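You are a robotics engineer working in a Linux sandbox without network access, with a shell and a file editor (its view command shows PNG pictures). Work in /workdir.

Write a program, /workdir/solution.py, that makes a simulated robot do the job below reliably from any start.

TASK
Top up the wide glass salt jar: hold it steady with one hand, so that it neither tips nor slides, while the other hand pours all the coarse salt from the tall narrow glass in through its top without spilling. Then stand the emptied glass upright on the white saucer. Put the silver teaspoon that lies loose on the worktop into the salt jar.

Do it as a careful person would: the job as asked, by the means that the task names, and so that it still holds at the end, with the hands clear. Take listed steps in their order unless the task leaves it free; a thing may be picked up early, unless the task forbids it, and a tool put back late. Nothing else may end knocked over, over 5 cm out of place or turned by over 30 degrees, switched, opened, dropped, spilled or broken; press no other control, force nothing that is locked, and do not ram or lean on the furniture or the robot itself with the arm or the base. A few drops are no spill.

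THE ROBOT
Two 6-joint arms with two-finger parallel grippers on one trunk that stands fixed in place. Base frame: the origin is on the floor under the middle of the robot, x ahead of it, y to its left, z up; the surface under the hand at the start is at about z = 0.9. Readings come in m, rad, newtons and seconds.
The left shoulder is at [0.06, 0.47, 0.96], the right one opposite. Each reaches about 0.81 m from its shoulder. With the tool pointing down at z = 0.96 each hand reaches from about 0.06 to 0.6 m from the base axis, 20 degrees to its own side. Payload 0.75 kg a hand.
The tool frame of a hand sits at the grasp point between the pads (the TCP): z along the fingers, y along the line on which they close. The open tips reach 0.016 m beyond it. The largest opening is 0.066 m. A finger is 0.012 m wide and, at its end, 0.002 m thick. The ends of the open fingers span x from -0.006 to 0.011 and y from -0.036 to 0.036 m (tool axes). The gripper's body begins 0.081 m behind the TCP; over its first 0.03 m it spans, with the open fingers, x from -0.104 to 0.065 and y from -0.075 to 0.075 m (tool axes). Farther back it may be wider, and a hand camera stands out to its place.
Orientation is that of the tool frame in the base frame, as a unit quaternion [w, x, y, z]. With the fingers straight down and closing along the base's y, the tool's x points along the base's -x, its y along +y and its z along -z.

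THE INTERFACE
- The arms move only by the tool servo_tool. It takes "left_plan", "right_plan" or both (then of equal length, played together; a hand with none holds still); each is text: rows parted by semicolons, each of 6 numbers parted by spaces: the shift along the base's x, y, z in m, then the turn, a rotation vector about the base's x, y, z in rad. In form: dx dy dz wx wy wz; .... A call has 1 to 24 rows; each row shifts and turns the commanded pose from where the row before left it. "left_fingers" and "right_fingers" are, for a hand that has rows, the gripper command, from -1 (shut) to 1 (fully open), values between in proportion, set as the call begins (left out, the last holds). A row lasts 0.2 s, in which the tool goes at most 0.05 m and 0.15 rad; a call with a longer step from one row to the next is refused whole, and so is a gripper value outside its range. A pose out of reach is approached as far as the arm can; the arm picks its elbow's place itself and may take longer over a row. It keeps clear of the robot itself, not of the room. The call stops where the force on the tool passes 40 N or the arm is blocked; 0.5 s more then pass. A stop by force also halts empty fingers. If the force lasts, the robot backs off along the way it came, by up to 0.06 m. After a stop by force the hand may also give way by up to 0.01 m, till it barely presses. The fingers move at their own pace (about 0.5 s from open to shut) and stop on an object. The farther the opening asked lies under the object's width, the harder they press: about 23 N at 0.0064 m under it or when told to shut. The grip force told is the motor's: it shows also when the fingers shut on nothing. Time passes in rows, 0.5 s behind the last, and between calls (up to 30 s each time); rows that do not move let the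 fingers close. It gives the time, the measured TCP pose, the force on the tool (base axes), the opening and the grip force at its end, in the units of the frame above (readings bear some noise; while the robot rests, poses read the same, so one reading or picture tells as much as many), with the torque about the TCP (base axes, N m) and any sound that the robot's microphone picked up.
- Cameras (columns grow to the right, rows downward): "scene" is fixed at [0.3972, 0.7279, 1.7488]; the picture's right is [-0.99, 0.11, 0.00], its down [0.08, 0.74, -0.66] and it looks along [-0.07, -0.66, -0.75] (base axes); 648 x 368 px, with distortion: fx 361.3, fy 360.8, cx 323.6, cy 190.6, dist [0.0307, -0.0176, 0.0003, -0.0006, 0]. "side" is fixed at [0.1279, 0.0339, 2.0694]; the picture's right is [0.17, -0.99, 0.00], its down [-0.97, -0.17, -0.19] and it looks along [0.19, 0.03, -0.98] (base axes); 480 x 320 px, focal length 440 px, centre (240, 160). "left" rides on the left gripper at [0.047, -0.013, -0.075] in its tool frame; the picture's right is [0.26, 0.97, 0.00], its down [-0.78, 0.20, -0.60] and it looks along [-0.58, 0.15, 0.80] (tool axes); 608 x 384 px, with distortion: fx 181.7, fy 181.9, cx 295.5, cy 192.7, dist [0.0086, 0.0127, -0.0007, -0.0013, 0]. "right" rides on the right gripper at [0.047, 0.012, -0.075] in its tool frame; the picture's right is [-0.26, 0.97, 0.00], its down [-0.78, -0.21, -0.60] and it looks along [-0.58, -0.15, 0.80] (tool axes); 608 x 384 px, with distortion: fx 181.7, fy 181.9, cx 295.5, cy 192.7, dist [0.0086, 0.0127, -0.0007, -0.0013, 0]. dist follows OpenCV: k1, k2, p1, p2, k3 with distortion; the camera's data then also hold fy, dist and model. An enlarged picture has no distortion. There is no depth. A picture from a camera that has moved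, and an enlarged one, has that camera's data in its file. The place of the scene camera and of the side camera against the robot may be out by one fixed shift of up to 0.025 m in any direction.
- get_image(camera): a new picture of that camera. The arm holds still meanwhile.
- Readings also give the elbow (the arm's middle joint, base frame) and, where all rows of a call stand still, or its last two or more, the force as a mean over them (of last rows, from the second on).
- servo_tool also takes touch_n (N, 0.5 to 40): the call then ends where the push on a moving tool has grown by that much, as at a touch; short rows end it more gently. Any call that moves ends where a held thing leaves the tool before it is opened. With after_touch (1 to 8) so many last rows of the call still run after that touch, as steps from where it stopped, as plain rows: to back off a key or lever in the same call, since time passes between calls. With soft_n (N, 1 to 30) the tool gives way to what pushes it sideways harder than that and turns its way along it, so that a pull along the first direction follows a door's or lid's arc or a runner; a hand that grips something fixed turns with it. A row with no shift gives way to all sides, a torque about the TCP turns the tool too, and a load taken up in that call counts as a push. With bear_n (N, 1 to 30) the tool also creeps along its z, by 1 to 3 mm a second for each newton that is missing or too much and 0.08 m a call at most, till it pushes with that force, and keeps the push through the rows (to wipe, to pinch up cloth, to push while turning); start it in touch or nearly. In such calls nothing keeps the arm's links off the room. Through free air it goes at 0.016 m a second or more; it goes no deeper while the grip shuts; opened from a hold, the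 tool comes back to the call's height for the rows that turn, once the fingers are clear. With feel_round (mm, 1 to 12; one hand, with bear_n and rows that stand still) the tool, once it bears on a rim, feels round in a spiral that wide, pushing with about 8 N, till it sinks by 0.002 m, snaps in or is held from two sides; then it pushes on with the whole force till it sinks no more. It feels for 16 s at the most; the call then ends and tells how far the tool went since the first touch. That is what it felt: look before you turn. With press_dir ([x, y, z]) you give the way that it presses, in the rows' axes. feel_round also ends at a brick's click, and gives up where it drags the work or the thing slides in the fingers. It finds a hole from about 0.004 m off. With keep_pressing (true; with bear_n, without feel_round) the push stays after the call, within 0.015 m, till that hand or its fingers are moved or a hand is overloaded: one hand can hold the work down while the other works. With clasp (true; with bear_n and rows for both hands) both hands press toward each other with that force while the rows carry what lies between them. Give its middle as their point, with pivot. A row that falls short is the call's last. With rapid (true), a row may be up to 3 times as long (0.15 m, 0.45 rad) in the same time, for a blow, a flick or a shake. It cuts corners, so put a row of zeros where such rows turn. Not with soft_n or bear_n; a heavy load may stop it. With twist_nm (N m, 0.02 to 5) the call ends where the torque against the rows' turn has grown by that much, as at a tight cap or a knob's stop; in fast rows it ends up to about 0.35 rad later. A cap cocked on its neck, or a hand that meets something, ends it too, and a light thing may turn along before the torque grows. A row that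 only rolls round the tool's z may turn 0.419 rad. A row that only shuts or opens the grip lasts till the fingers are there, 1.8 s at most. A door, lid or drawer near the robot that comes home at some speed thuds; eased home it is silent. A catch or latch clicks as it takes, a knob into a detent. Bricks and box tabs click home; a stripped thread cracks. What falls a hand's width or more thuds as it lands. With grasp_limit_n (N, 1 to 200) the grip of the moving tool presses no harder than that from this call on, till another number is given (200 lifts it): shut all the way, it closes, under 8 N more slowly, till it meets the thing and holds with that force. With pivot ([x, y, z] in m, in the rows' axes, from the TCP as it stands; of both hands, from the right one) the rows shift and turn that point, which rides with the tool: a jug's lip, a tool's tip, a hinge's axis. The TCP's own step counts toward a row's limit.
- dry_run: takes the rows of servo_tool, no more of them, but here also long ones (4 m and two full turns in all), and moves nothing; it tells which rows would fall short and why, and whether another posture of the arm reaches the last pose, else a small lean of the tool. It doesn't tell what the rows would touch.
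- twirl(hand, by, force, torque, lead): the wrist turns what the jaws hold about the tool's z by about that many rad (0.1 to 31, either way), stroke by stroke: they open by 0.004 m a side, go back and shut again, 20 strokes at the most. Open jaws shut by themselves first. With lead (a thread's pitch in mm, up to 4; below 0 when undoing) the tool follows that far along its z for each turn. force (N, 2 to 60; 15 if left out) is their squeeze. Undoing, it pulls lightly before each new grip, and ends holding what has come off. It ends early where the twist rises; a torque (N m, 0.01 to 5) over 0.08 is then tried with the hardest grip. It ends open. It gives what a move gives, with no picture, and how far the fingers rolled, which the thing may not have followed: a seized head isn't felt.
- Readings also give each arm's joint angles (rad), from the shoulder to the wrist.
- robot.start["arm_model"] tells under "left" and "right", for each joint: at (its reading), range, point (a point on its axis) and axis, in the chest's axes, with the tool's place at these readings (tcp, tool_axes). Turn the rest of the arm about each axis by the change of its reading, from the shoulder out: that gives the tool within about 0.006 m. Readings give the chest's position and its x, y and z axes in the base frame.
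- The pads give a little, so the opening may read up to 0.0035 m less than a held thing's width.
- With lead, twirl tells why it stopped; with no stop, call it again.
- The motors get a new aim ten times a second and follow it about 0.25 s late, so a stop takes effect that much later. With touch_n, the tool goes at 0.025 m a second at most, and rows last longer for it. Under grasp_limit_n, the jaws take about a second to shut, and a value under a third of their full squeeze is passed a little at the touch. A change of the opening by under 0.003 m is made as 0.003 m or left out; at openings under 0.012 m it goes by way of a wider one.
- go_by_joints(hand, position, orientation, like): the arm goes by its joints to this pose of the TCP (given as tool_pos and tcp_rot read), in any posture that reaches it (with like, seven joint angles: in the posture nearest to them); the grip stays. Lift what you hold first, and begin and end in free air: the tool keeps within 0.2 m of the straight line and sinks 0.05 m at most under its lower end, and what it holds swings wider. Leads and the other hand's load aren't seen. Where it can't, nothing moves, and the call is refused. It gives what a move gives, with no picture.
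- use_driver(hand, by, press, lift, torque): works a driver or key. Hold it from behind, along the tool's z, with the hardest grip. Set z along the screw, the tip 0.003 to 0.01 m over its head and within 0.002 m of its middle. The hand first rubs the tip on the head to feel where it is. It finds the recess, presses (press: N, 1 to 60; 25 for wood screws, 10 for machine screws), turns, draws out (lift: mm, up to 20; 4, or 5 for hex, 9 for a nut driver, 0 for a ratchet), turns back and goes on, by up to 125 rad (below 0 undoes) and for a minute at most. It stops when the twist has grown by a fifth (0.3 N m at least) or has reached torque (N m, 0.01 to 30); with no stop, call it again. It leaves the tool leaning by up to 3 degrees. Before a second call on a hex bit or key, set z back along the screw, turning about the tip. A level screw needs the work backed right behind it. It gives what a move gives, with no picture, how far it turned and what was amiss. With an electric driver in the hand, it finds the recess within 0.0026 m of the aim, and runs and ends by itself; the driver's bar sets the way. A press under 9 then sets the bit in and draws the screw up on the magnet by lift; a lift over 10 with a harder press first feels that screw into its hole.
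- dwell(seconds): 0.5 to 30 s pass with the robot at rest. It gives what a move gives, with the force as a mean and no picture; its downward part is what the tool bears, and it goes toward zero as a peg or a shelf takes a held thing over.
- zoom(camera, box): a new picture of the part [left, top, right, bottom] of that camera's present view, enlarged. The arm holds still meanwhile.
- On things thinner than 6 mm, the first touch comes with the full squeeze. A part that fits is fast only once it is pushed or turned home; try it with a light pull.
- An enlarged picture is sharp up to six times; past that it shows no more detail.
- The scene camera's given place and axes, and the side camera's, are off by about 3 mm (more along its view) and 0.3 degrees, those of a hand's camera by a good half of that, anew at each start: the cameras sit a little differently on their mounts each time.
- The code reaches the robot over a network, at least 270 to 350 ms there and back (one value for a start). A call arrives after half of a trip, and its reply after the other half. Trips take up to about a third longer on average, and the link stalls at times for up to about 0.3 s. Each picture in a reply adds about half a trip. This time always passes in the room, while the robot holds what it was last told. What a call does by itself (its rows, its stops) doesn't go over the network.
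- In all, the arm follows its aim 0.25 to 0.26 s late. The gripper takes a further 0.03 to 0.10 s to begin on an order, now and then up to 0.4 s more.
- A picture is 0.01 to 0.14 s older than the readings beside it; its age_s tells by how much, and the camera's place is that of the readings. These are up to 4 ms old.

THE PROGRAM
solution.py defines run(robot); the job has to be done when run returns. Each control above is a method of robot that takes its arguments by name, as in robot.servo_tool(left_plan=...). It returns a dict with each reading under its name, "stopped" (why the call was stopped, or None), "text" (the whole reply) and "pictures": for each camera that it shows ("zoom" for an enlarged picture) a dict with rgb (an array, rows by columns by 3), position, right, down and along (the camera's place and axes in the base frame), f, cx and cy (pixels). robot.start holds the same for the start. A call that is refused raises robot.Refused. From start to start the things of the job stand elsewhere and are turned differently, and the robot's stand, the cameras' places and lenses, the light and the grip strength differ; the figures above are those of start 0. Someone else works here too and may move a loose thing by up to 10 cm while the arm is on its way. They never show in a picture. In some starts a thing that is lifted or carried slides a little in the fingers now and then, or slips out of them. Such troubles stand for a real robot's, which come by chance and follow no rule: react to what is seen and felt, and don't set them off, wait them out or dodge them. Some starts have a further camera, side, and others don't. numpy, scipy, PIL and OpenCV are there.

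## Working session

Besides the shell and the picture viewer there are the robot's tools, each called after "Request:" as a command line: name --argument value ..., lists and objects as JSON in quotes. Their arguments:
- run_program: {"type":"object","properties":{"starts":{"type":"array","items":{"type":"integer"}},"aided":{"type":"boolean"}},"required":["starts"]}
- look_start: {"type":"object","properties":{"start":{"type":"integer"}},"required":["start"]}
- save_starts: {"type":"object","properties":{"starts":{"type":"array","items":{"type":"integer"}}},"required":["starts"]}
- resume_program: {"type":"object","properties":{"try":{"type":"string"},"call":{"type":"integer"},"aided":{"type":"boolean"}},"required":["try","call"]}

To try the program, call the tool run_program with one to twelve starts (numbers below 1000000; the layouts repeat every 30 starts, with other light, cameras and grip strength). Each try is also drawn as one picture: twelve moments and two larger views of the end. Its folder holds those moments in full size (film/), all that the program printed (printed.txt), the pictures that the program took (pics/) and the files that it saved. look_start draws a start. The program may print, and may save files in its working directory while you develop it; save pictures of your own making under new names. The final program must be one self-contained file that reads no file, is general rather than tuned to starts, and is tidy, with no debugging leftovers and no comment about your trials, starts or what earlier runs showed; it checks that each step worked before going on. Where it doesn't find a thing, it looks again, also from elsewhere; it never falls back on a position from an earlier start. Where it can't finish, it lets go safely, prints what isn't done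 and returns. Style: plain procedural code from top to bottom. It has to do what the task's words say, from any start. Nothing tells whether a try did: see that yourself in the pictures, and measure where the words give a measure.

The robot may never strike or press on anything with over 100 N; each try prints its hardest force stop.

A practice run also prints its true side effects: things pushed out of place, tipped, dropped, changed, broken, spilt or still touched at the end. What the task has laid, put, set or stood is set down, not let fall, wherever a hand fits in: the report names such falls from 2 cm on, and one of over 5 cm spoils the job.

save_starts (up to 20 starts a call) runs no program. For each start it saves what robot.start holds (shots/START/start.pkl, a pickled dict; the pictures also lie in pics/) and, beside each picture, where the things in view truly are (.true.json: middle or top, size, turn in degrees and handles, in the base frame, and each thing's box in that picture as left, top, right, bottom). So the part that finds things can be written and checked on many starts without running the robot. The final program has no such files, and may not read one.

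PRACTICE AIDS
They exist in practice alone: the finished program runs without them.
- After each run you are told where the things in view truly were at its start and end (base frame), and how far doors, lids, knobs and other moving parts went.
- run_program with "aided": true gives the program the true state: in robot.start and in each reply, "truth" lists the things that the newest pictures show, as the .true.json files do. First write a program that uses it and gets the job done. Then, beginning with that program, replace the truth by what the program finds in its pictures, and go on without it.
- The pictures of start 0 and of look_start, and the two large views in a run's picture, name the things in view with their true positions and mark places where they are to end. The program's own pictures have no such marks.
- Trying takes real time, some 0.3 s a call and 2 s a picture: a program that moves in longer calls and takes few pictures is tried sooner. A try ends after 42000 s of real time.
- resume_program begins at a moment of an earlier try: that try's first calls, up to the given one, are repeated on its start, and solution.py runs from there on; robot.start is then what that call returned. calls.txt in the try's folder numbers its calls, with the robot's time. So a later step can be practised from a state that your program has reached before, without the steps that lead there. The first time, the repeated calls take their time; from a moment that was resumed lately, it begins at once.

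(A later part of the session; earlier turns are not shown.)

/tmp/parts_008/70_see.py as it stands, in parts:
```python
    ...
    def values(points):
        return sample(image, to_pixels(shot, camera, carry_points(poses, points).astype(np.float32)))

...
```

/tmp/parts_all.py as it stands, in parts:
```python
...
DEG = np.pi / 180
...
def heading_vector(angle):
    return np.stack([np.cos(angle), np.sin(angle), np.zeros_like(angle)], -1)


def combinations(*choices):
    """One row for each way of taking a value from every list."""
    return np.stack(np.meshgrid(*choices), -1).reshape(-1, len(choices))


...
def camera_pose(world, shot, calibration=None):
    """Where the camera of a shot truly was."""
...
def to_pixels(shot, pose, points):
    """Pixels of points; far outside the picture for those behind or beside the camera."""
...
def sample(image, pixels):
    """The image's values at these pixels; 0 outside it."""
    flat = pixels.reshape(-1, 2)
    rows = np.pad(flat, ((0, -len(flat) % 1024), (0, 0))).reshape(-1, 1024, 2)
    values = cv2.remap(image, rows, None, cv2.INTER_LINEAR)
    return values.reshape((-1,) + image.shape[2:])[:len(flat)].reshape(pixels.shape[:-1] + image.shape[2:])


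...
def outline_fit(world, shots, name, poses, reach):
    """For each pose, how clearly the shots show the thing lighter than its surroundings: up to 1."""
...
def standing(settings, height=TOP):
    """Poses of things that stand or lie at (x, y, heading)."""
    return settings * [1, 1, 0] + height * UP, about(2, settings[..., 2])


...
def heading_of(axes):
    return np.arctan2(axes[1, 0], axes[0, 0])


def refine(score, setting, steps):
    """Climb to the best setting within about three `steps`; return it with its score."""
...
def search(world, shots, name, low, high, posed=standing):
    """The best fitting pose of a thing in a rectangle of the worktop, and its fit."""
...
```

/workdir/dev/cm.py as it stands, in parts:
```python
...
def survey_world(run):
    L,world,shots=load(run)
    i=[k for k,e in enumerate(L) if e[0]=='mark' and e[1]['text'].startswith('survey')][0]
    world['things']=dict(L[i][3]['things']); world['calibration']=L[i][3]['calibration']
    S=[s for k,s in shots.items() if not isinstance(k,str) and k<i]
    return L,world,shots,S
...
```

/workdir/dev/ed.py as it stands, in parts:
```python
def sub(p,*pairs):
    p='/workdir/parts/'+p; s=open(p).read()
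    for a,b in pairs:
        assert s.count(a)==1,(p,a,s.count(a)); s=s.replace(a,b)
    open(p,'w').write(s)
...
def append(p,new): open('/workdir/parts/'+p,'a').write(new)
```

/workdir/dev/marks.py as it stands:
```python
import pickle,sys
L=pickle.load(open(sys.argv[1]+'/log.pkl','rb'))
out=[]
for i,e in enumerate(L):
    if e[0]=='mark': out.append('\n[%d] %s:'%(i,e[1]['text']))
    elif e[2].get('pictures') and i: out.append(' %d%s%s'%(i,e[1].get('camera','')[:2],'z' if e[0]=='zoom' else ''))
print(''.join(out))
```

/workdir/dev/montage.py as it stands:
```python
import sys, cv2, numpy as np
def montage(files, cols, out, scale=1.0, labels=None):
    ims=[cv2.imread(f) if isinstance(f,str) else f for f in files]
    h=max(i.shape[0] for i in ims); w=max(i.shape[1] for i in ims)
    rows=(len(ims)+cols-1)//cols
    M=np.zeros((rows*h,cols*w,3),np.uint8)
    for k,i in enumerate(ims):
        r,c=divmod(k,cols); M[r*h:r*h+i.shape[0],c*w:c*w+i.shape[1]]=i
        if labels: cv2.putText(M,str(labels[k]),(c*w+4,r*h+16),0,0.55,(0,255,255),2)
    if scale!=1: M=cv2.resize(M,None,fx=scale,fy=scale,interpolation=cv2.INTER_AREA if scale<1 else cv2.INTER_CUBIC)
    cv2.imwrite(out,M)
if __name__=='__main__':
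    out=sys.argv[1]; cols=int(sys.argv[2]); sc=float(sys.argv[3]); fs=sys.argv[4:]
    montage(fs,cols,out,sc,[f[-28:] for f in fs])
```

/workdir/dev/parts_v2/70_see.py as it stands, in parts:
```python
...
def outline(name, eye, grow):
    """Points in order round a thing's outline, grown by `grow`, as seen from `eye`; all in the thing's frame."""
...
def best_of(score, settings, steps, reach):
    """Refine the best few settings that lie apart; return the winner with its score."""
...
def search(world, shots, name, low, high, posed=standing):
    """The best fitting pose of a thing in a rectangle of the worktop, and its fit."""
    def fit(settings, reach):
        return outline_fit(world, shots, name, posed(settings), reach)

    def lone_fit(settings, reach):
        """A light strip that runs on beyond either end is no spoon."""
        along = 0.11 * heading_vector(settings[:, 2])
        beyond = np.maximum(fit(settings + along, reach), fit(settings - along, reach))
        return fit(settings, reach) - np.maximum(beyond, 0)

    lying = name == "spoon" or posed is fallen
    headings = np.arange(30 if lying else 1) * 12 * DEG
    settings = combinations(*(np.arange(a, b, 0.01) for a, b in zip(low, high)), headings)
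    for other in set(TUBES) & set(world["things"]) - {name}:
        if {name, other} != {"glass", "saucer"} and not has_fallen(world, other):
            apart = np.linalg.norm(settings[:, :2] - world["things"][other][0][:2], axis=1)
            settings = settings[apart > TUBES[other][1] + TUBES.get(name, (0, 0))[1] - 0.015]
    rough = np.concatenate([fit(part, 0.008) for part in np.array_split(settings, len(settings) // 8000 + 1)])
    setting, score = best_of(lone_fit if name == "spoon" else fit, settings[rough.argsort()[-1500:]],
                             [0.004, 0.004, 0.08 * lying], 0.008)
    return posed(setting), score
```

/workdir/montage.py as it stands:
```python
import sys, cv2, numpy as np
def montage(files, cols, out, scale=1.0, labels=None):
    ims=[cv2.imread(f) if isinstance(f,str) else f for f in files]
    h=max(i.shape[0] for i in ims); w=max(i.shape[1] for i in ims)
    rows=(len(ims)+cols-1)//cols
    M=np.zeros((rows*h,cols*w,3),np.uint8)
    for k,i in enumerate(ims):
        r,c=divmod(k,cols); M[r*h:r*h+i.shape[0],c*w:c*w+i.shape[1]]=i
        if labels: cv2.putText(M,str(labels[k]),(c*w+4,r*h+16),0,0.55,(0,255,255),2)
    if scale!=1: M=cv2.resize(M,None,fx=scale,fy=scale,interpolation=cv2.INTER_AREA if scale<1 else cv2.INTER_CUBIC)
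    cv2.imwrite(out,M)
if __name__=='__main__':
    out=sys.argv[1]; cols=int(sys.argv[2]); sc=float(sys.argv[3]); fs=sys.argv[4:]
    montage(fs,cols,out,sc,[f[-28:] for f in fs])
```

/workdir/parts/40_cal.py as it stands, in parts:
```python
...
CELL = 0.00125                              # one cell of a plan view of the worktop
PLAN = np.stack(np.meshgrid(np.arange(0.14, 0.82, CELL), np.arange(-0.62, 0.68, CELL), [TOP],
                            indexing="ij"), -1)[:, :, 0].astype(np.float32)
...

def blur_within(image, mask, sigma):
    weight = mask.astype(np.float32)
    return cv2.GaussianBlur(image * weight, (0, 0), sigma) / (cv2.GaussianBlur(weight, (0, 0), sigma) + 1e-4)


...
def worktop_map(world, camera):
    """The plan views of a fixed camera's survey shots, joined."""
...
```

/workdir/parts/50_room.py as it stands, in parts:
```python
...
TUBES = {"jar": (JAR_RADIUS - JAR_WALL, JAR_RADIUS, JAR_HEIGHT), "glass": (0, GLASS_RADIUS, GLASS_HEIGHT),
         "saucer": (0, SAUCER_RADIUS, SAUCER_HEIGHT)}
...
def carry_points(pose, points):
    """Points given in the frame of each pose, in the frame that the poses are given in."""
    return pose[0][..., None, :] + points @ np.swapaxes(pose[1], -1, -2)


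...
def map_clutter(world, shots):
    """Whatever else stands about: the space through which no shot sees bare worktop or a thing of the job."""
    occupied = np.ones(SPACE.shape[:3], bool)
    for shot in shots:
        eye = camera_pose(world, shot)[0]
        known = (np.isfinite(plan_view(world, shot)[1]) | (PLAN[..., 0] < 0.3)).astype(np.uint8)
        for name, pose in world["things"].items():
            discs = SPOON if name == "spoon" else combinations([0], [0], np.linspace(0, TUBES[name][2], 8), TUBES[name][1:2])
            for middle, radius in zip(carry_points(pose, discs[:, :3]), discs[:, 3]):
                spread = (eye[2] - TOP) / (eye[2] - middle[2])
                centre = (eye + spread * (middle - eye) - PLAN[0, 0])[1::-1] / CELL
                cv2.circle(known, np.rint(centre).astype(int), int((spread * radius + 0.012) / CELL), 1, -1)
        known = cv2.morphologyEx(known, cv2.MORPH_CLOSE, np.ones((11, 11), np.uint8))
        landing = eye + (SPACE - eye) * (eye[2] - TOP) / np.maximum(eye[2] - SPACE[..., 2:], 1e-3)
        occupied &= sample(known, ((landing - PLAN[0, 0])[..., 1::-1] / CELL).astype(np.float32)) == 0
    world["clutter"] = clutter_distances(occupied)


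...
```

```bash
cd /workdir; cat parts/80_job.py
```

```text
# ---------------------------------------------------------------- taking and leaving things

GRIPPED = {"glass": (0.044, 0.062), "spoon": (0.0005, 0.017), "jar": (0.002, 0.018)}    # the fingers' opening


def holds(world, hand, name):
    return world["holding"][hand] == name and GRIPPED[name][0] < world["opening"][hand] < GRIPPED[name][1]


def held_pose(world, hand):
    """Pose of the thing that a hand has gripped."""
    position, axes = tool_pose(world, hand)
    return position + axes @ world["grip"][hand][0], axes @ world["grip"][hand][1]


def note_grip(world, hand, pose):
    """Note that the thing in a hand is at this pose."""
    position, axes = tool_pose(world, hand)
    grip = (pose[0] - position) @ axes, axes.T @ pose[1]
    world["grip"][hand] = grip
    world["load"][hand] = glass_balls(grip) if world["holding"][hand] == "glass" else spoon_balls(grip)


def come_to(robot, world, hand, name, pose):
    """Bring a hand to a pose close before a thing; False unless the thing is still there."""
    before = world["things"][name]
    if not travel(robot, world, hand, pose):
        return False
    world["way out"][hand] = pose
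    shots = look_round(robot, world, [hand])
    return not has_moved(before, world["things"][name]) and close_look(world, shots[0], name)


def grip_thing(robot, world, hand, name):
    """Shut the fingers on the glass or the spoon, which that brings midway between them."""
    set_fingers(robot, world, hand, 0)
    place, axes = world["things"][name]
    across = np.cross(UP, np.cross(tool_pose(world, hand)[1][:, 1], UP))
    world["holding"][hand] = name
    note_grip(world, hand, (place + across * (across @ (tool_pose(world, hand)[0] - place)), axes))
    if not holds(world, hand, name):
        return False
    del world["things"][name]
    return True


def let_go(robot, world, hand):
    """Open the fingers and draw the hand straight back."""
    name = world["holding"][hand]
    if name:
        set_fingers(robot, world, hand, {"glass": OPEN, "jar": RIM_OPENING, "spoon": 0.024}[name])
    world["holding"][hand], world["load"][hand] = None, NO_LOAD
    if hand in world["way out"]:
        go_straight(robot, world, hand, world["way out"].pop(hand), 0.3)


# ---------------------------------------------------------------- the glass and the jar

def take_glass(robot, world, plan):
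    """Grip the glass from the side."""
    def grasp(distance):
        return backed_off(tool_for(plan["grip"], *world["things"]["glass"]), distance)

    if plan is None:
        return False
    world["things"]["glass"] = world["things"]["glass"][0], plan["axes"]
    set_fingers(robot, world, "right", OPEN)
    if not come_to(robot, world, "right", "glass", grasp(STAND_OFF)):
        return False
    return (go_straight(robot, world, "right", grasp(0.05), within=0.003)
            and close_look(world, snap(robot, world, "right"), "glass")
            and go_straight(robot, world, "right", grasp(0.025), 0.2, 0.0025)
            and go_straight(robot, world, "right", grasp(0), 0.2, 0.003)
            and close_look(world, snap(robot, world, "right"), "glass")
            and settle(robot, world, "right", grasp(0), 0.003)
            and grip_thing(robot, world, "right", "glass"))


def grip_height(world):
    """How far above its foot the glass is gripped."""
    place, axes = world["grip"]["right"]
    return -place @ axes[:, 2]


def well_gripped(world):
    return holds(world, "right", "glass") and grip_height(world) < 0.095


def see_grip(world, shot):
    """Note how a shot shows the glass in the fingers, where it may have slid along its axis or swung."""
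    (place, axes), height = held_pose(world, "right"), grip_height(world)

    def poses(settings):
        swung = axes @ about(1, settings[..., 3]) @ about(0, settings[..., 4])
        pinch = place + (settings[..., :3] * [1, 1, 0] + height * UP) @ axes.T
        return pinch - swung[..., 2] * (height + settings[..., 2:3]), swung

    def fit(settings, reach):
        doubt = np.minimum(np.linalg.norm(settings * [4, 4, 4, 0.2, 0.2], axis=-1), 0.12)
        return glass_fit(world, shot, poses(settings), reach) - doubt

    settings = combinations(np.arange(-11, 8) * 0.003, [0], np.arange(-0.021, GLASS_HEIGHT + 0.01 - height, 0.003),
                            np.arange(-11, 12) * 4 * DEG, [0])
    setting, score = best_of(fit, settings, [0.001, 0.0005, 0.001, 0.02, 0.012], 0.004)
    if score > SEEN:
        note_grip(world, "right", poses(setting))


def check_grip(robot, world):
    """Look how the glass sits in the fingers; return the shot, or None if the glass is gone."""
    shot = snap(robot, world, "right")
    if holds(world, "right", "glass"):
        see_grip(world, shot)
        return shot


def shows_salt(world, shot):
    """Whether the lower part of the held glass is filled with grains, whose edges run in all directions."""
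    points = carry_points(held_pose(world, "right"),
                          combinations(np.linspace(-0.02, 0.02, 80), [-0.008], np.linspace(0.013, 0.037, 48))[:, [1, 0, 2]])
    patch = sample(cv2.GaussianBlur(shot["light"], (0, 0), 1), to_pixels(shot, camera_pose(world, shot), points))
    across, along = np.gradient(patch.reshape(80, 48))
    strength, direction = np.tanh(np.hypot(across, along) / 0.015)**2, 2 * np.arctan2(across, along)
    edges, cosine, sine = (cv2.GaussianBlur(strength * part, (0, 0), 6) for part in (1, np.cos(direction), np.sin(direction)))
    return np.percentile(edges - np.hypot(cosine, sine), 20) > 0.5


def carry_glass(robot, world, foot, heading):
    """Carry the glass till it is upright with its foot at this place; False if it slides or slips out on the way."""
    def postures(settings):
        axes = about(2, settings[..., 3]) @ about(1, settings[..., 4]) @ about(0, settings[..., 5])
        return inverse(arm, *tool_for(world["grip"]["right"], settings[..., :3], axes))

    def goes_along(path):
        length = rows_needed(steps_between(arm, path)).sum()
        return all(follow(robot, world, "right", stretch, 0.5) and check_grip(robot, world)
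                   and abs(grip_height(world) - height) < 0.015
                   for stretch in np.array_split(path[1:], min(int(length / 1.5) + 1, len(path) - 1)))

    arm, height = world["arm"]["right"], grip_height(world)
    world["way out"].pop("right", None)
    lacking = TOP + 0.022 - held_pose(world, "right")[0][2]
    if lacking > 0.004 and not (go_straight(robot, world, "right", raised(tool_pose(world, "right"), lacking), within=0.01)
                                and check_grip(robot, world)):
        return False
    place, axes = held_pose(world, "right")
    path = find_route(world, "right", np.r_[place, Rotation.from_matrix(axes).as_euler("ZYX")], np.r_[foot, heading, 0, 0],
                      postures, np.array([0.08, 0.08, 0.1, 0.3, 0.2, 0]))
    if path is None:
        path = route_to(world, "right", tool_for(world["grip"]["right"], foot, about(2, heading)))
    return path is not None and goes_along(path)


def hold_jar(robot, world):
    """Pinch the jar's rim with the left hand, where that leaves room for the pour."""
    plan = plan_hold(world)
    if plan is None:
        return False
    offset, axes = plan["hold"][0] - world["things"]["jar"][0], plan["hold"][1]

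    def hold(share):
        return off_rim((world["things"]["jar"][0] + offset, axes), share)

    set_fingers(robot, world, "left", RIM_OPENING)
    if not (come_to(robot, world, "left", "jar", hold(1))
            and go_straight(robot, world, "left", hold(0.55), 0.25, 0.003)
            and close_look(world, snap(robot, world, "left"), "jar")
            and go_straight(robot, world, "left", hold(0), 0.2, 0.0025)
            and relax(robot, world, "left")):
        return False
    world["holding"]["left"] = "jar"
    set_fingers(robot, world, "left", 0, force=10)
    return holds(world, "left", "jar") and close_look(world, snap(robot, world, "left"), "jar")


def tip_glass(robot, world):
    """Tip the glass over the jar, aiming anew at each pause, and bring it upright again; True if that emptied it."""
    path, stage, emptied = None, 0, False
    for goal, pace in ((1, 0.5), (3, 0.5), (5, 0.5), (7, 0.15), (8, 0.15), (10, 0.25), (10, 0.25)):
        plan = plan_pour(world, stage)
        if plan is None or not holds(world, "left", "jar"):
            break
        path = plan[1]
        shot = follow(robot, world, "right", path[stage:goal + 1], pace) and check_grip(robot, world)
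        if not (shot and well_gripped(world)):
            break
        stage = goal
        emptied = emptied or (stage == len(POUR) - 1 and not shows_salt(world, shot))
    if path is not None and well_gripped(world):
        tilt = np.arccos(held_pose(world, "right")[1][2, 2])
        follow(robot, world, "right", path[:max(1, np.searchsorted(POUR[:, 0], tilt))][::-1], 0.5)
    return emptied


def pour_salt(robot, world):
    """Take the glass, hold the jar, and pour till the glass is empty."""
    if not (holds(world, "right", "glass") or take_glass(robot, world, plan_grasp(world))):
        return False
    plan = (holds(world, "left", "jar") or hold_jar(robot, world)) and plan_pour(world)
    if not plan:
        return False
    foot = pour_poses(world["things"]["jar"][0], *plan[0][:, None])[0][0]
    if not (carry_glass(robot, world, foot, plan[0][0]) and tip_glass(robot, world)):
        return False
    world["poured"] = True
    let_go(robot, world, "left")
    return True


def bring_glass_over(robot, world, foot):
    """Carry the glass till it hangs over a place to stand; return its heading there, or None."""
    cost, joints = side_approaches(world, world["grip"]["right"], foot)
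    best = (cost + 0.3 * posture_distance(joints, true_joints(world, "right"))).argmin()
    if cost[best] < 40 and carry_glass(robot, world, foot + 0.035 * UP, HEADINGS[best]):
        return HEADINGS[best]


def lower_glass(robot, world, foot, heading):
    """Lower the glass, which hangs over this place, till it stands."""
    pose = tool_for(world["grip"]["right"], foot, about(2, heading))
    return (go_straight(robot, world, "right", raised(pose, 0.025), within=0.0025)
            and sink_to_touch(robot, world, "right", pose, 0.01))


def leave_glass(robot, world, foot, heading):
    """Let go of the standing glass and draw the hand back."""
    world["things"]["glass"] = standing(np.r_[held_pose(world, "right")[0][:2], heading], foot[2])
    world["way out"]["right"] = backed_off(tool_pose(world, "right"), STAND_OFF)
    let_go(robot, world, "right")


def set_glass_down(robot, world):
    """Stand the gripped glass on an open part of the worktop."""
    _, foot = plan_glass_rest(world, world["grip"]["right"], held_pose(world, "right")[0])
    heading = bring_glass_over(robot, world, foot)
    if heading is not None and lower_glass(robot, world, foot, heading):
        leave_glass(robot, world, foot, heading)


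def right_glass(robot, world):
    """Pick up the fallen glass, mouth first, and stand it on the worktop."""
    if take_glass(robot, world, plan_righting(world)):
        lifted = tool_for(world["grip"]["right"], *mouth_raised(held_pose(world, "right")))
        if go_straight(robot, world, "right", lifted, 0.25) and check_grip(robot, world):
            set_glass_down(robot, world)


def glass_stands(robot, world):
    """Whether the glass just let go shows upright in its place, from where the hand is or else from higher up."""
    position, axes = tool_pose(world, "right")
    return close_look(world, snap(robot, world, "right"), "glass") or (
        go_straight(robot, world, "right", (position + 0.06 * UP, axes @ about(1, 20 * DEG)))
        and close_look(world, snap(robot, world, "right"), "glass"))


def stand_glass(robot, world):
    """Stand the emptied glass on the saucer."""
    go_to_viewpoint(robot, world, "left", WATCHING)
    if not (holds(world, "right", "glass") or take_glass(robot, world, plan_regrasp(world))):
        return False
    look_round(robot, world, ["left"])
    well = world["things"]["saucer"][0] + SAUCER_WELL * UP
    heading = bring_glass_over(robot, world, well)
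    if heading is None or not (still_there(robot, world, "saucer") and lower_glass(robot, world, well, heading)
                               and still_there(robot, world, "saucer")):
        return False
    leave_glass(robot, world, well, heading)
    if not glass_stands(robot, world) or np.linalg.norm(world["things"]["glass"][0] - well) > 0.02:
        return False
    world["loose"] -= {"glass", "saucer"}
    go_to_viewpoint(robot, world, "right", PARKED)
    return True
```

```bash
cd /workdir; cat parts/65_spoon.py parts/85_spoonjob.py
```

```text
# ---------------------------------------------------------------- planning the spoon's way

SPOON_OPENING = 0.03
AWKWARD = 20                                # a way into the jar that costs more calls for another grip
# Where along the spoon the fingers pinch, and their lean.  Leaning away from the bowl, they would turn its wide end over.
SPOON_GRIPS = [(along, lean * DEG) for along in (-0.04, -0.022, 0) for lean in (-30, -15, 4, 15, 30, 45)
               if lean > 0 or along > -0.03]
SALT_LEVEL = 0.02                           # the salt in the jar reaches at least this high
SPOON = np.array([[x, 0, 0.005, 0.006] for x in np.linspace(-0.062, 0.02, 9)]
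                 + [[0.036, 0, 0.005, 0.011], [0.047, 0, 0.005, 0.014], [0.057, 0, 0.005, 0.011]])


def spoon_grip(along, lean, roll=0.0):
    """Pose of the spoon in the frame of a tool that pinches it `along` from its middle, with the tips on the worktop.

    Fingers that lean toward the bowl grip best: they reach lowest where the tapering handle is widest.
    """
    axes = tool_axes(0.0, np.pi / 2 - lean, roll)
    tips = np.array([[-0.006, 0, 0.016], [0.011, 0, 0.016]]) @ axes.T
    position = [along, 0, 0] - tips[tips[:, 2].argmin()]
    return -position @ axes, axes.T


def spoon_balls(grip):
    return np.c_[carry_points(grip, SPOON[:, :3]), SPOON[:, 3]]


def spoon_in_jar(jar, floor, heading, slope, twist):
    """Poses of the spoon with its bowl's tip on a level inside the jar, close to the wall."""
    axes = about(2, heading) @ about(1, slope) @ about(0, twist)
    tip = jar + 0.04 * heading_vector(heading) + floor[:, None] * UP
    return tip - axes @ [SPOON_LENGTH / 2, 0, 0.004], axes


def best_way_in(world, grip):
    """The best way to lay the gripped spoon on the salt: its cost, and the tool's pose over the jar and in it."""
    floor, heading, slope, twist = combinations(SALT_LEVEL + np.array([0, 0.012, 0.03]), np.arange(24) * 15 * DEG,
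                                                np.array([35, 45, 55, 65]) * DEG, np.arange(-2, 3) * 20 * DEG).T
    position, axes = tool_for(grip, *spoon_in_jar(world["things"]["jar"][0], floor, heading, slope, twist))
    line = position + np.linspace(0, JAR_HEIGHT + 0.025 - floor, 5)[..., None] * UP
    cost = effort(world, "left", inverse(world["arm"]["left"], line, axes), 0.02, load=spoon_balls(grip)).max(0)
    cost += 4 * (slope - 35 * DEG) + twist**2 + 200 * (floor - SALT_LEVEL)
    best = cost.argmin()
    return cost[best], (line[-1, best], axes[best]), (position[best], axes[best])


def spoon_approaches(world, grip, pose, margin=0.012):
    """Cost of the left hand's way down to a spoon that lies at each pose."""
    position, axes = tool_for(grip, *pose)
    joints = inverse(world["arm"]["left"], position + np.array([0, 0.03, 0.06])[:, None, None] * UP, axes)
    cost = effort(world, "left", joints, SPOON_OPENING, margin, touching=["worktop"]).max(0)
    return cost + misgiving(world, "left", joints[0])


def plan_spoon(world):
    """The best grip on the spoon, if possible one with which it can be laid into the jar; or None."""
    options = []
    for (along, lean), roll in itertools.product(SPOON_GRIPS, (0, np.pi)):
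        grip = spoon_grip(along, lean, roll)
        cost = spoon_approaches(world, grip, world["things"]["spoon"])[0]
        if cost < 15:
            cost += lean**2 + 2 * (lean < 0) + 20 * along + min(best_way_in(world, grip)[0], AWKWARD)
            options.append((cost, grip))
    return min(options, key=lambda option: option[0], default=(0, None))[1]


def plan_spoon_rest(world):
    """The tool pose that lays the gripped spoon down in the open, where it is easy to take again."""
    spots = standing(combinations(np.arange(0.34, 0.55, 0.04), np.arange(0, 0.41, 0.04), np.arange(12) * 30 * DEG))
    grip = world["grip"]["left"]
    position, axes = tool_for(grip, *spots)
    cost = spoon_approaches(world, grip, spots) + spoon_approaches(world, spoon_grip(-0.04, 15 * DEG), spots, 0.03)
    cost += 5 * np.linalg.norm(position - tool_pose(world, "left")[0], axis=1)
    for name in set(TUBES) & set(world["things"]):
        cost += 1e3 * (np.linalg.norm(spots[0] - world["things"][name][0], axis=1) < TUBES[name][1] + 0.1)
    return position[cost.argmin()], axes[cost.argmin()]


# ---------------------------------------------------------------- the spoon

def take_spoon(robot, world):
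    """Pinch the spoon's handle and lift it."""
    grip = plan_spoon(world)
    if grip is None:
        return False

    def grasp(height):
        return raised(tool_for(grip, *world["things"]["spoon"]), height)

    set_fingers(robot, world, "left", SPOON_OPENING)
    if not (come_to(robot, world, "left", "spoon", grasp(0.05))
            and go_straight(robot, world, "left", grasp(0.02), within=0.0025)
            and close_look(world, snap(robot, world, "left"), "spoon")
            and sink_to_touch(robot, world, "left", grasp(0), 0.007)
            and grip_thing(robot, world, "left", "spoon")):
        return False
    return go_straight(robot, world, "left", world["way out"].pop("left"), 0.25) and holds(world, "left", "spoon")


def set_spoon_down(robot, world):
    """Lay the gripped spoon on an open part of the worktop."""
    pose = plan_spoon_rest(world)
    if travel(robot, world, "left", raised(pose, 0.05)) and sink_to_touch(robot, world, "left", pose, 0.012):
        place, axes = held_pose(world, "left")
        world["things"]["spoon"] = standing(np.r_[place[:2], heading_of(axes)])
        world["way out"]["left"] = raised(pose, 0.05)
        let_go(robot, world, "left")


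def lay_spoon_in(robot, world):
    """Take the spoon, anew if the first grip is awkward, and lay it on the salt in the jar."""
    if not (holds(world, "left", "spoon") or take_spoon(robot, world)):
        return False
    cost, over, inside = best_way_in(world, world["grip"]["left"])
    if cost > AWKWARD + 2:
        set_spoon_down(robot, world)
        return False
    if not (travel(robot, world, "left", over) and still_there(robot, world, "jar")
            and settle(robot, world, "left", over, 0.003)):
        return False
    world["way out"]["left"] = over
    if not (go_straight(robot, world, "left", raised(inside, 0.03), 0.3, 0.004)
            and go_straight(robot, world, "left", inside, 0.12) and holds(world, "left", "spoon")):
        return False
    world["things"]["spoon"] = held_pose(world, "left")
    let_go(robot, world, "left")
    return True


def last_seen_in_jar(world):
    things = world["things"]
    return "spoon" in things and np.linalg.norm((things["spoon"][0] - things["jar"][0])[:2]) < JAR_RADIUS - JAR_WALL


def put_spoon(robot, world):
    """Put the spoon into the jar, and see that it has not landed beside it."""
    if not (last_seen_in_jar(world) or lay_spoon_in(robot, world)):
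        return False
    go_to_viewpoint(robot, world, "left", WATCHING)
    look_round(robot, world, ["left"])
    go_to_viewpoint(robot, world, "left", PARKED)
    look_round(robot, world)
    return last_seen_in_jar(world)


# ---------------------------------------------------------------- the job

ATTEMPTS = 7


def draw_back(robot, world):
    """Draw away each hand that holds nothing or is in the jar; True if a thing has slipped out of one."""
    slipped = False
    for hand in HANDS:
        name = world["holding"][hand]
        if name and holds(world, hand, name):
            if name == "spoon" and hand in world["way out"]:
                go_straight(robot, world, hand, world["way out"].pop(hand))
            continue
        if hand in world["way out"]:
            world["missed"][hand].append(true_joints(world, hand))
        if name and name not in world["things"]:
            place, axes = held_pose(world, hand)
            world["things"][name] = standing(np.r_[place[:2], heading_of(axes)])
            world["way out"].setdefault(hand, backed_off(tool_pose(world, hand), STAND_OFF))
            slipped = True
        let_go(robot, world, hand)
    return slipped


def empty_hands(robot, world):
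    """Set the glass or the spoon down on the worktop, and let go of the jar."""
    if holds(world, "right", "glass"):
        set_glass_down(robot, world)
    if holds(world, "left", "spoon"):
        set_spoon_down(robot, world)
    if world["holding"]["left"] == "jar":
        let_go(robot, world, "left")
        go_to_viewpoint(robot, world, "left", PARKED)
    draw_back(robot, world)


def recover(robot, world, thorough):
    """After a step went wrong: draw back, look again, and stand up the glass if it has fallen.

    If `thorough`, or if a thing has slipped out, the whole worktop is searched with empty hands.
    """
    thorough = draw_back(robot, world) or thorough
    if thorough or not (well_gripped(world) or holds(world, "left", "spoon")):
        empty_hands(robot, world)
    if thorough and not any(world["holding"].values()):
        shots = tour(robot, world, LOOKOUTS)
        find_things(world, shots + sum(picture_worktop(robot, world).values(), []))
    elif world["things"]:
        look_round(robot, world, HANDS)
    if has_fallen(world, "glass"):
        right_glass(robot, world)


def new_world(start):
    world = {"arm": {hand: read_arm(start, hand) for hand in HANDS}, "joints": {}, "opening": {}, "push": {},
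             "sag": dict.fromkeys(HANDS, np.zeros(6)), "calibration": np.zeros(len(CALIBRATION_SPREAD)), "survey": {},
             "things": {}, "loose": {"jar", "glass", "saucer", "spoon"}, "clutter": clutter_distances(True),
             "holding": dict.fromkeys(HANDS), "load": dict.fromkeys(HANDS, NO_LOAD),
             "missed": {hand: [] for hand in HANDS}, "poured": False, "stop": "", "grip": {}, "way out": {}}
    take_readings(world, start)
    world["aim"] = dict(world["joints"])
    world["overview"] = {camera: make_shot(world, camera, picture)
                         for camera, picture in start["pictures"].items() if camera not in HANDS}
    return world


def carry_out(robot, world, step, needs):
    """Try a step till it has worked; False if it doesn't."""
    for attempt in range(ATTEMPTS):
        try:
            if attempt and step is not survey:
                recover(robot, world, thorough=attempt % 3 == 0)
            at_hand = set(world["things"]) | set(world["holding"].values())
            if set(needs) <= at_hand and not has_fallen(world, "glass") and step(robot, world):
                return True
        except robot.Refused as refusal:
            print("A call was refused:", refusal)
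    return False


def run(robot):
    world = new_world(robot.start)
    steps = [(survey, (), "find the jar, the glass, the saucer and the teaspoon"),
             (pour_salt, ("glass", "jar", "saucer"), "pour the salt into the jar"),
             (stand_glass, ("glass", "saucer"), "stand the glass on the saucer"),
             (put_spoon, ("spoon", "jar"), "put the teaspoon into the jar")]
    while steps and carry_out(robot, world, *steps[0][:2]):
        steps.pop(0)
    if steps:
        draw_back(robot, world)
        empty_hands(robot, world)
        for hand in HANDS:
            if not world["holding"][hand]:
                go_to_viewpoint(robot, world, hand, PARKED)
        print("Not done:", "; ".join(step[2] for step in steps))
    else:
        print("Done: the salt is in the jar, the glass on the saucer and the teaspoon in the jar.")
```

```bash
cd /workdir/dev; python3 marks.py ../runs/028_start25 | grep -n "search\|best_of\|survey" | cut -c1-170 | head -40
cat > ss.py <<'EOF'
from cm import *
run=sys.argv[1]
L,world,shots,S=survey_world(run)
T=S[-1]['truth']
print({k:(np.round(t['centre'],3).tolist(),t.get('yaw')) for k,t in T.items()})
sp=world['things'].pop('spoon'); print(sp[0],heading_of(sp[1])/DEG)
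def fit(s,r,S=S): return outline_fit(world,S,'spoon',standing(s),r)
cands=[np.r_[sp[0][:2],heading_of(sp[1])]]
t=T['spoon']
for y in (0,180):
    s,f=refine(fit,np.r_[t['centre'][:2],(t['yaw']+y)*DEG],[0.004,0.004,0.08]); cands.append(s)
for s in cands:
    al=0.11*heading_vector(s[2])
    print(np.round(s*[1000,1000,1/DEG]),'fit',fit(s[None],0.003),fit(s[None],0.008),'beyond',fit((s+al)[None],0.003),fit((s-al)[None],0.003))
    print('   per shot',[ (x['camera'][:2],round(float(fit(s[None],0.003,[x])[0]),2)) for x in S])
EOF
python3 ss.py 028_start25
```

```text
20:[67] best_of -> [ 317 -158    0] 0.88:
21:[68] search saucer -> [ 0.317 -0.158  0.9  ] [0. 0. 1.] 0.88:
22:[69] best_of -> [391  66   0] 0.83:
23:[70] search jar -> [0.3906 0.0664 0.9   ] [0. 0. 1.] 0.83:
24:[71] best_of -> [ 517 -170    0] 0.82:
25:[72] search glass -> [ 0.5166 -0.17    0.9   ] [0. 0. 1.] 0.82:
26:[73] best_of -> [ 330 -501 4644] 0.65:
27:[74] search spoon -> [ 0.3304 -0.501   0.9   ] [0. 0. 1.] 0.65:
28:[75] survey -> True:
32:[85] best_of -> [-1  1  0] 0.61:
35:[90] best_of -> [ 0 -1  0] 0.62:
37:[95] best_of -> [0 0 0] 0.70:
45:[110] best_of -> [ 0 -1  0] 0.61:
48:[116] best_of -> [ 0 -1  0] 0.55:
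51:[123] best_of -> [-2 -4  0] 0.55:
55:[129] best_of -> [ 0 -1  1  5  0] 0.71: 131ri
56:[132] best_of -> [ 0 -1  0  7 -3] 0.75: 134ri
57:[135] best_of -> [ 0  0  0 -2  0] 0.75: 137ri
58:[138] best_of -> [ 0  0 -1 -4 -3] 0.75: 140ri
59:[141] best_of -> [1 1 0 9 5] 0.77: 143ri
60:[144] best_of -> [  0   0   1 -12  -3] 0.77:
63:[149] best_of -> [ 0  0 -1 10  4] 0.82:
65:[153] best_of -> [0 1 0 5 7] 0.78:
67:[157] best_of -> [  1  -1  -1 -21  -6] 0.71:
69:[162] best_of -> [ -1  -1   0 -11   9] 0.68:
71:[166] best_of -> [  0  -1   0   9 -17] 0.67:
73:[170] best_of -> [  0   1   0 -17  -6] 0.64:
76:[175] best_of -> [ 0  0 -1  7  4] 0.66:
81:[191] best_of -> [0 0 0 5 1] 0.77: 193ri
82:[194] best_of -> [ 0  0  0 -7  9] 0.73: 196ri
83:[197] best_of -> [ 2  0 -1  2 10] 0.67:
90:[227] best_of -> [-2  0  0] 0.54:
113:[280] best_of -> [390  62   0] 0.84:
114:[281] search jar -> [0.3904 0.0624 0.9   ] [0. 0. 1.] 0.84:
115:[282] best_of -> [ 331 -503 4656] 0.66:
116:[283] search spoon -> [ 0.3306 -0.5026  0.9   ] [0. 0. 1.] 0.66:
137:[332] best_of -> [390  62   0] 0.85:
138:[333] search jar -> [0.3904 0.0622 0.9   ] [0. 0. 1.] 0.85:
139:[334] best_of -> [ 331 -500 4656] 0.67:
140:[335] search spoon -> [ 0.3306 -0.5004  0.9   ] [0. 0. 1.] 0.67:
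{'jar': ([0.388, 0.067, 0.959], -142.0), 'glass': ([0.514, -0.168, 0.963], 5.0), 'saucer': ([0.315, -0.156, 0.907], -169.0), 'spoon': ([0.465, 0.267, 0.904], 67.0)}
[ 0.33 -0.5   0.9 ] -93.937351937529
[ 330. -501.  -94.] fit [0.69] [0.74] beyond [-0.08] [0.04]
   per shot [('le', 0.0), ('le', 0.43), ('le', 0.44), ('le', 0.0), ('le', 0.0), ('le', 0.0), ('le', 0.0), ('le', 0.0), ('ri', 0.0), ('ri', 0.0), ('ri', 0.0), ('ri', 0.58), ('ri', 0.0), ('ri', 0.6), ('ri', 0.0), ('ri', 0.0), ('sc', 0.53), ('sc', 0.47), ('sc', 0.0), ('si', 0.5), ('si', 0.0), ('si', 0.0)]
[465. 265.  67.] fit [0.84] [0.83] beyond [0.04] [0.07]
   per shot [('le', 0.68), ('le', 0.0), ('le', 0.0), ('le', 0.72), ('le', 0.76), ('le', 0.49), ('le', 0.76), ('le', 0.75), ('ri', 0.35), ('ri', 0.62), ('ri', 0.45), ('ri', 0.53), ('ri', 0.29), ('ri', 0.0), ('ri', 0.0), ('ri', 0.14), ('sc', 0.0), ('sc', 0.75), ('sc', 0.76), ('si', 0.68), ('si', 0.75), ('si', 0.76)]
[465. 266. 241.] fit [0.48] [0.68] beyond [0.03] [0.06]
   per shot [('le', 0.37), ('le', 0.0), ('le', 0.0), ('le', 0.39), ('le', 0.38), ('le', 0.43), ('le', 0.42), ('le', 0.42), ('ri', 0.2), ('ri', 0.46), ('ri', 0.31), ('ri', 0.12), ('ri', 0.05), ('ri', 0.0), ('ri', 0.0), ('ri', 0.13), ('sc', 0.0), ('sc', 0.43), ('sc', 0.45), ('si', 0.38), ('si', 0.44), ('si', 0.45)]
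```

```bash
cd /workdir/dev; cat > ss2.py <<'EOF'
from cm import *
import off
run=sys.argv[1]
L,world,shots,S=survey_world(run)
T=S[-1]['truth']
world['things'].pop('spoon')
def bo(score, settings, steps, reach):
    t=time.process_time()
    scores, found = score(settings, reach), []
    print('t',time.process_time()-t)
    for _ in range(14):
        best = settings[scores.argmax()]
        found.append(refine(score, best, steps))
        print(np.round(best*[1000,1000,1/DEG]),round(scores.max(),2),np.round(found[-1][0]*[1000,1000,1/DEG]),round(found[-1][1],2),round(time.process_time()-t,1))
        scores[(np.abs(settings - best) <= 6 * np.array(steps)).all(1)] = -1
    return max(found, key=lambda result: result[1])
off.best_of=bo
t=time.process_time()
print(search(world,S,'spoon',(0.22, -0.52), (0.72, 0.54)),time.process_time()-t)
EOF
python3 ss2.py 028_start25
```

```text
t 0.6895979069999996
[220. 290. 264.] 0.54 [220. 287. 265.] 0.39 1.3
[220. 420. 264.] 0.54 [221. 422. 265.] 0.37 1.8
[ 330. -500.  264.] 0.52 [ 330. -501.  266.] 0.65 2.4
[470. 280. 240.] 0.5 [468. 271. 240.] 0.43 2.9
[220. 320. 264.] 0.49 [219. 306. 265.] 0.36 3.5
[220. 370. 264.] 0.47 [222. 378. 264.] 0.32 4.0
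[460. 260.  72.] 0.47 [465. 265.  67.] 0.77 4.6
[220. 260.  96.] 0.46 [218. 268.  96.] 0.26 5.1
[ 330. -490.   84.] 0.46 [ 330. -492.   78.] 0.41 5.7
[220. 260. 264.] 0.43 [220. 262. 265.] 0.34 6.2
[220. 450. 264.] 0.43 [221. 449. 262.] 0.31 6.8
[220. 230. 264.] 0.42 [219. 237. 265.] 0.29 7.4
[220. 350.  96.] 0.42 [219. 352.  95.] 0.4 7.9
[ 330. -470.  264.] 0.39 [ 331. -470.  266.] 0.47 8.5
((array([0.47, 0.27, 0.9 ]), array([[ 0.39, -0.92,  0.  ],
       [ 0.92,  0.39,  0.  ],
       [ 0.  ,  0.  ,  1.  ]])), np.float32(0.7669802)) 29.294067018
```

```bash
cd /workdir/dev; cp -r ../parts parts_v3; python3 - <<'EOF'
from ed import *
sub('70_see.py',
('''    def lone_fit(settings, reach):
        """A light strip that runs on beyond either end is no spoon."""
        along = 0.11 * heading_vector(settings[:, 2])
        beyond = np.maximum(fit(settings + along, reach), fit(settings - along, reach))
        return fit(settings, reach) - np.maximum(beyond, 0)

    lying = name == "spoon" or posed is fallen
''','''    def lone_fit(settings, reach):
        """A light strip is no spoon if it runs on beyond either end, or has no bare worktop beside it."""
        along = 0.11 * heading_vector(settings[:, 2])
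        beyond = np.maximum(fit(settings + along, reach), fit(settings - along, reach))
        beside = sample(bare, to_cells(carry_points(posed(settings), outline(name, None, 0.03)))).mean(-1)
        return fit(settings, reach) - np.maximum(beyond, 0) - 0.6 * np.maximum(0.7 - beside, 0)

    def leading(rating, count):
        parts = np.array_split(settings, len(settings) // 8000 + 1)
        return settings[np.concatenate([rating(part, 0.008) for part in parts]).argsort()[-count:]]

    bare = np.any([chart["bare"] for chart in world["maps"].values()], 0).astype(np.float32)
    lying, score = name == "spoon" or posed is fallen, lone_fit if name == "spoon" else fit
'''),
('''    rough = np.concatenate([fit(part, 0.008) for part in np.array_split(settings, len(settings) // 8000 + 1)])
    setting, score = best_of(lone_fit if name == "spoon" else fit, settings[rough.argsort()[-1500:]],
                             [0.004, 0.004, 0.08 * lying], 0.008)
    return posed(setting), score
''','''    settings = leading(fit, 5000)
    settings = leading(score, 500)[:, None] + combinations([-0.0025, 0.0025], [-0.0025, 0.0025], [-3 * DEG, 3 * DEG])
    setting, found = best_of(score, settings.reshape(-1, 3) * [1, 1, lying], [0.004, 0.004, 0.08 * lying], 0.008)
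    return posed(setting), found
'''))
sub('40_cal.py',('''def blur_within(''','''def to_cells(points):
    """Where points lie in a plan view, as its pixels."""
    return ((points - PLAN[0, 0])[..., 1::-1] / CELL).astype(np.float32)


def blur_within('''))
sub('50_room.py',('''                centre = (eye + spread * (middle - eye) - PLAN[0, 0])[1::-1] / CELL
''','''                centre = to_cells(eye + spread * (middle - eye))
'''),('''sample(known, ((landing - PLAN[0, 0])[..., 1::-1] / CELL).astype(np.float32)) == 0''','''sample(known, to_cells(landing)) == 0'''))
EOF
cat > ss3.py <<'EOF'
from cm import *
import off
def bo(score, settings, steps, reach):
    scores, found = score(settings, reach), []
    for _ in range(4):
        best = settings[scores.argmax()]
        found.append(refine(score, best, steps))
        scores[(np.abs(settings - best) <= 6 * np.array(steps)).all(1)] = -1
    return max(found, key=lambda result: result[1])
for run in sys.argv[1:]:
    try: L,world,shots,S=survey_world(run)
    except Exception as e: print(run,e); continue
    T=S[-1]['truth']
    world['survey']={c:[s for s in S if s['camera']==c and s['zoomed']][-3:] for c in ('scene','side')}
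    world['maps']={c:worktop_map(world,c) for c in world['survey']}
    world['things'].pop('spoon')
    t=time.process_time()
    pose,f=search(world,S,'spoon',(0.22, -0.52), (0.72, 0.54)); t=time.process_time()-t
    bare=np.any([c['bare'] for c in world['maps'].values()],0).astype(np.float32)
    b=sample(bare,to_cells(carry_points(pose,outline('spoon',None,0.03)))).mean()
    b1=sample(world['maps']['scene']['bare'].astype(np.float32),to_cells(carry_points(pose,outline('spoon',None,0.03)))).mean()
    err=np.linalg.norm(pose[0][:2]-T['spoon']['centre'][:2]); dy=(heading_of(pose[1])/DEG-T['spoon']['yaw']+180)%360-180
    # best false
    TUBES['x']=(0,0.085,0); world['things']['x']=(np.array(T['spoon']['centre']),np.eye(3))
    p2,f2=search(world,S,'spoon',(0.22, -0.52), (0.72, 0.54)); del TUBES['x']
    print(run,np.round(pose[0][:2],3),'err %.3f %.0f fit %.2f bare %.2f %.2f | false'%(err,dy,f,b,b1),np.round(p2[0][:2],3),'%.2f'%f2,'t%.0f'%t,flush=True)
EOF
(OMP_NUM_THREADS=1 python3 ss3.py 028_start25 028_start17 028_start18 028_start20 028_start22 028_start24 028_start26 028_start28 > /tmp/a.txt 2>&1 &
OMP_NUM_THREADS=1 python3 ss3.py 028_start29 028_start30 028_start38 023_start0 023_start12 023_start19 023_start23 023_start5 > /tmp/b.txt 2>&1; wait); cat /tmp/a.txt /tmp/b.txt
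```

```text
028_start25 [0.47 0.27] err 0.002 0 fit 0.77 bare 1.00 1.00 | false [ 0.33 -0.5 ] 0.63 t27
028_start17 [0.37 0.21] err 0.002 0 fit 0.77 bare 1.00 1.00 | false [0.42 0.28] 0.41 t27
028_start18 [0.47 0.22] err 0.009 -1 fit 0.82 bare 1.00 1.00 | false [ 0.53 -0.44] 0.62 t27
028_start20 [0.53 0.29] err 0.008 1 fit 0.77 bare 1.00 1.00 | false [ 0.5  -0.38] 0.60 t26
028_start22 [0.47 0.25] err 0.004 1 fit 0.79 bare 1.00 0.86 | false [ 0.39 -0.49] 0.51 t26
028_start24 [0.38 0.26] err 0.009 1 fit 0.80 bare 1.00 0.99 | false [0.44 0.33] 0.37 t27
028_start26 [0.45 0.3 ] err 0.006 -1 fit 0.75 bare 1.00 1.00 | false [ 0.52 -0.44] 0.64 t27
028_start28 [0.33 0.25] err 0.002 -1 fit 0.76 bare 1.00 1.00 | false [ 0.33 -0.46] 0.57 t27
028_start29 [0.54 0.24] err 0.004 1 fit 0.74 bare 1.00 0.96 | false [ 0.33 -0.5 ] 0.57 t27
028_start30 [0.56 0.35] err 0.008 0 fit 0.81 bare 1.00 0.91 | false [ 0.38 -0.49] 0.61 t27
028_start38 [0.42 0.35] err 0.005 -0 fit 0.76 bare 1.00 1.00 | false [ 0.52 -0.43] 0.58 t27
023_start0 [0.56 0.35] err 0.008 -1 fit 0.84 bare 1.00 0.92 | false [ 0.58 -0.39] 0.61 t19
023_start12 [0.39 0.43] err 0.005 1 fit 0.64 bare 1.00 1.00 | false [ 0.52 -0.38] 0.55 t19
023_start19 [0.33 0.21] err 0.005 0 fit 0.79 bare 0.88 0.88 | false [0.31 0.3 ] 0.40 t19
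023_start23 [0.46 0.23] err 0.009 -1 fit 0.75 bare 1.00 1.00 | false [ 0.43 -0.44] 0.50 t19
023_start5 [0.51 0.16] err 0.008 0 fit 0.74 bare 1.00 1.00 | false [ 0.33 -0.5 ] 0.54 t19
```

```bash
cd /workdir/dev; cat > bm.py <<'EOF'
from cm import *
rows=[]
for run in sys.argv[1:]:
    L,world,shots,S=survey_world(run)
    world['survey']={c:[s for s in S if s['camera']==c and s['zoomed']][-3:] for c in ('scene','side')}
    row=[]
    for c in world['survey']:
        im=np.zeros(PLAN.shape,np.float32)
        for s in world['survey'][c]:
            v=sample(s['rgb'].astype(np.float32),to_pixels(s,camera_pose(world,s),PLAN)); m=v.min(-1)>im.min(-1)+5; im[m]=v[m]
        im=(255*(im/255)**0.6).astype(np.uint8)[...,::-1]
        b=worktop_map(world,c)['bare']
        im2=im.copy(); im2[b]=im2[b]*[0.6,1,0.6]+[0,40,0]
        row+= [im2[::-1,::-1]]
    rows.append(np.hstack(row))
cv2.imwrite('/workdir/v/m1.png',cv2.resize(np.vstack(rows),None,fx=0.8,fy=0.8,interpolation=cv2.INTER_AREA))
EOF
python3 bm.py 028_start25 028_start26 028_start29
```

```text
(no output)
```

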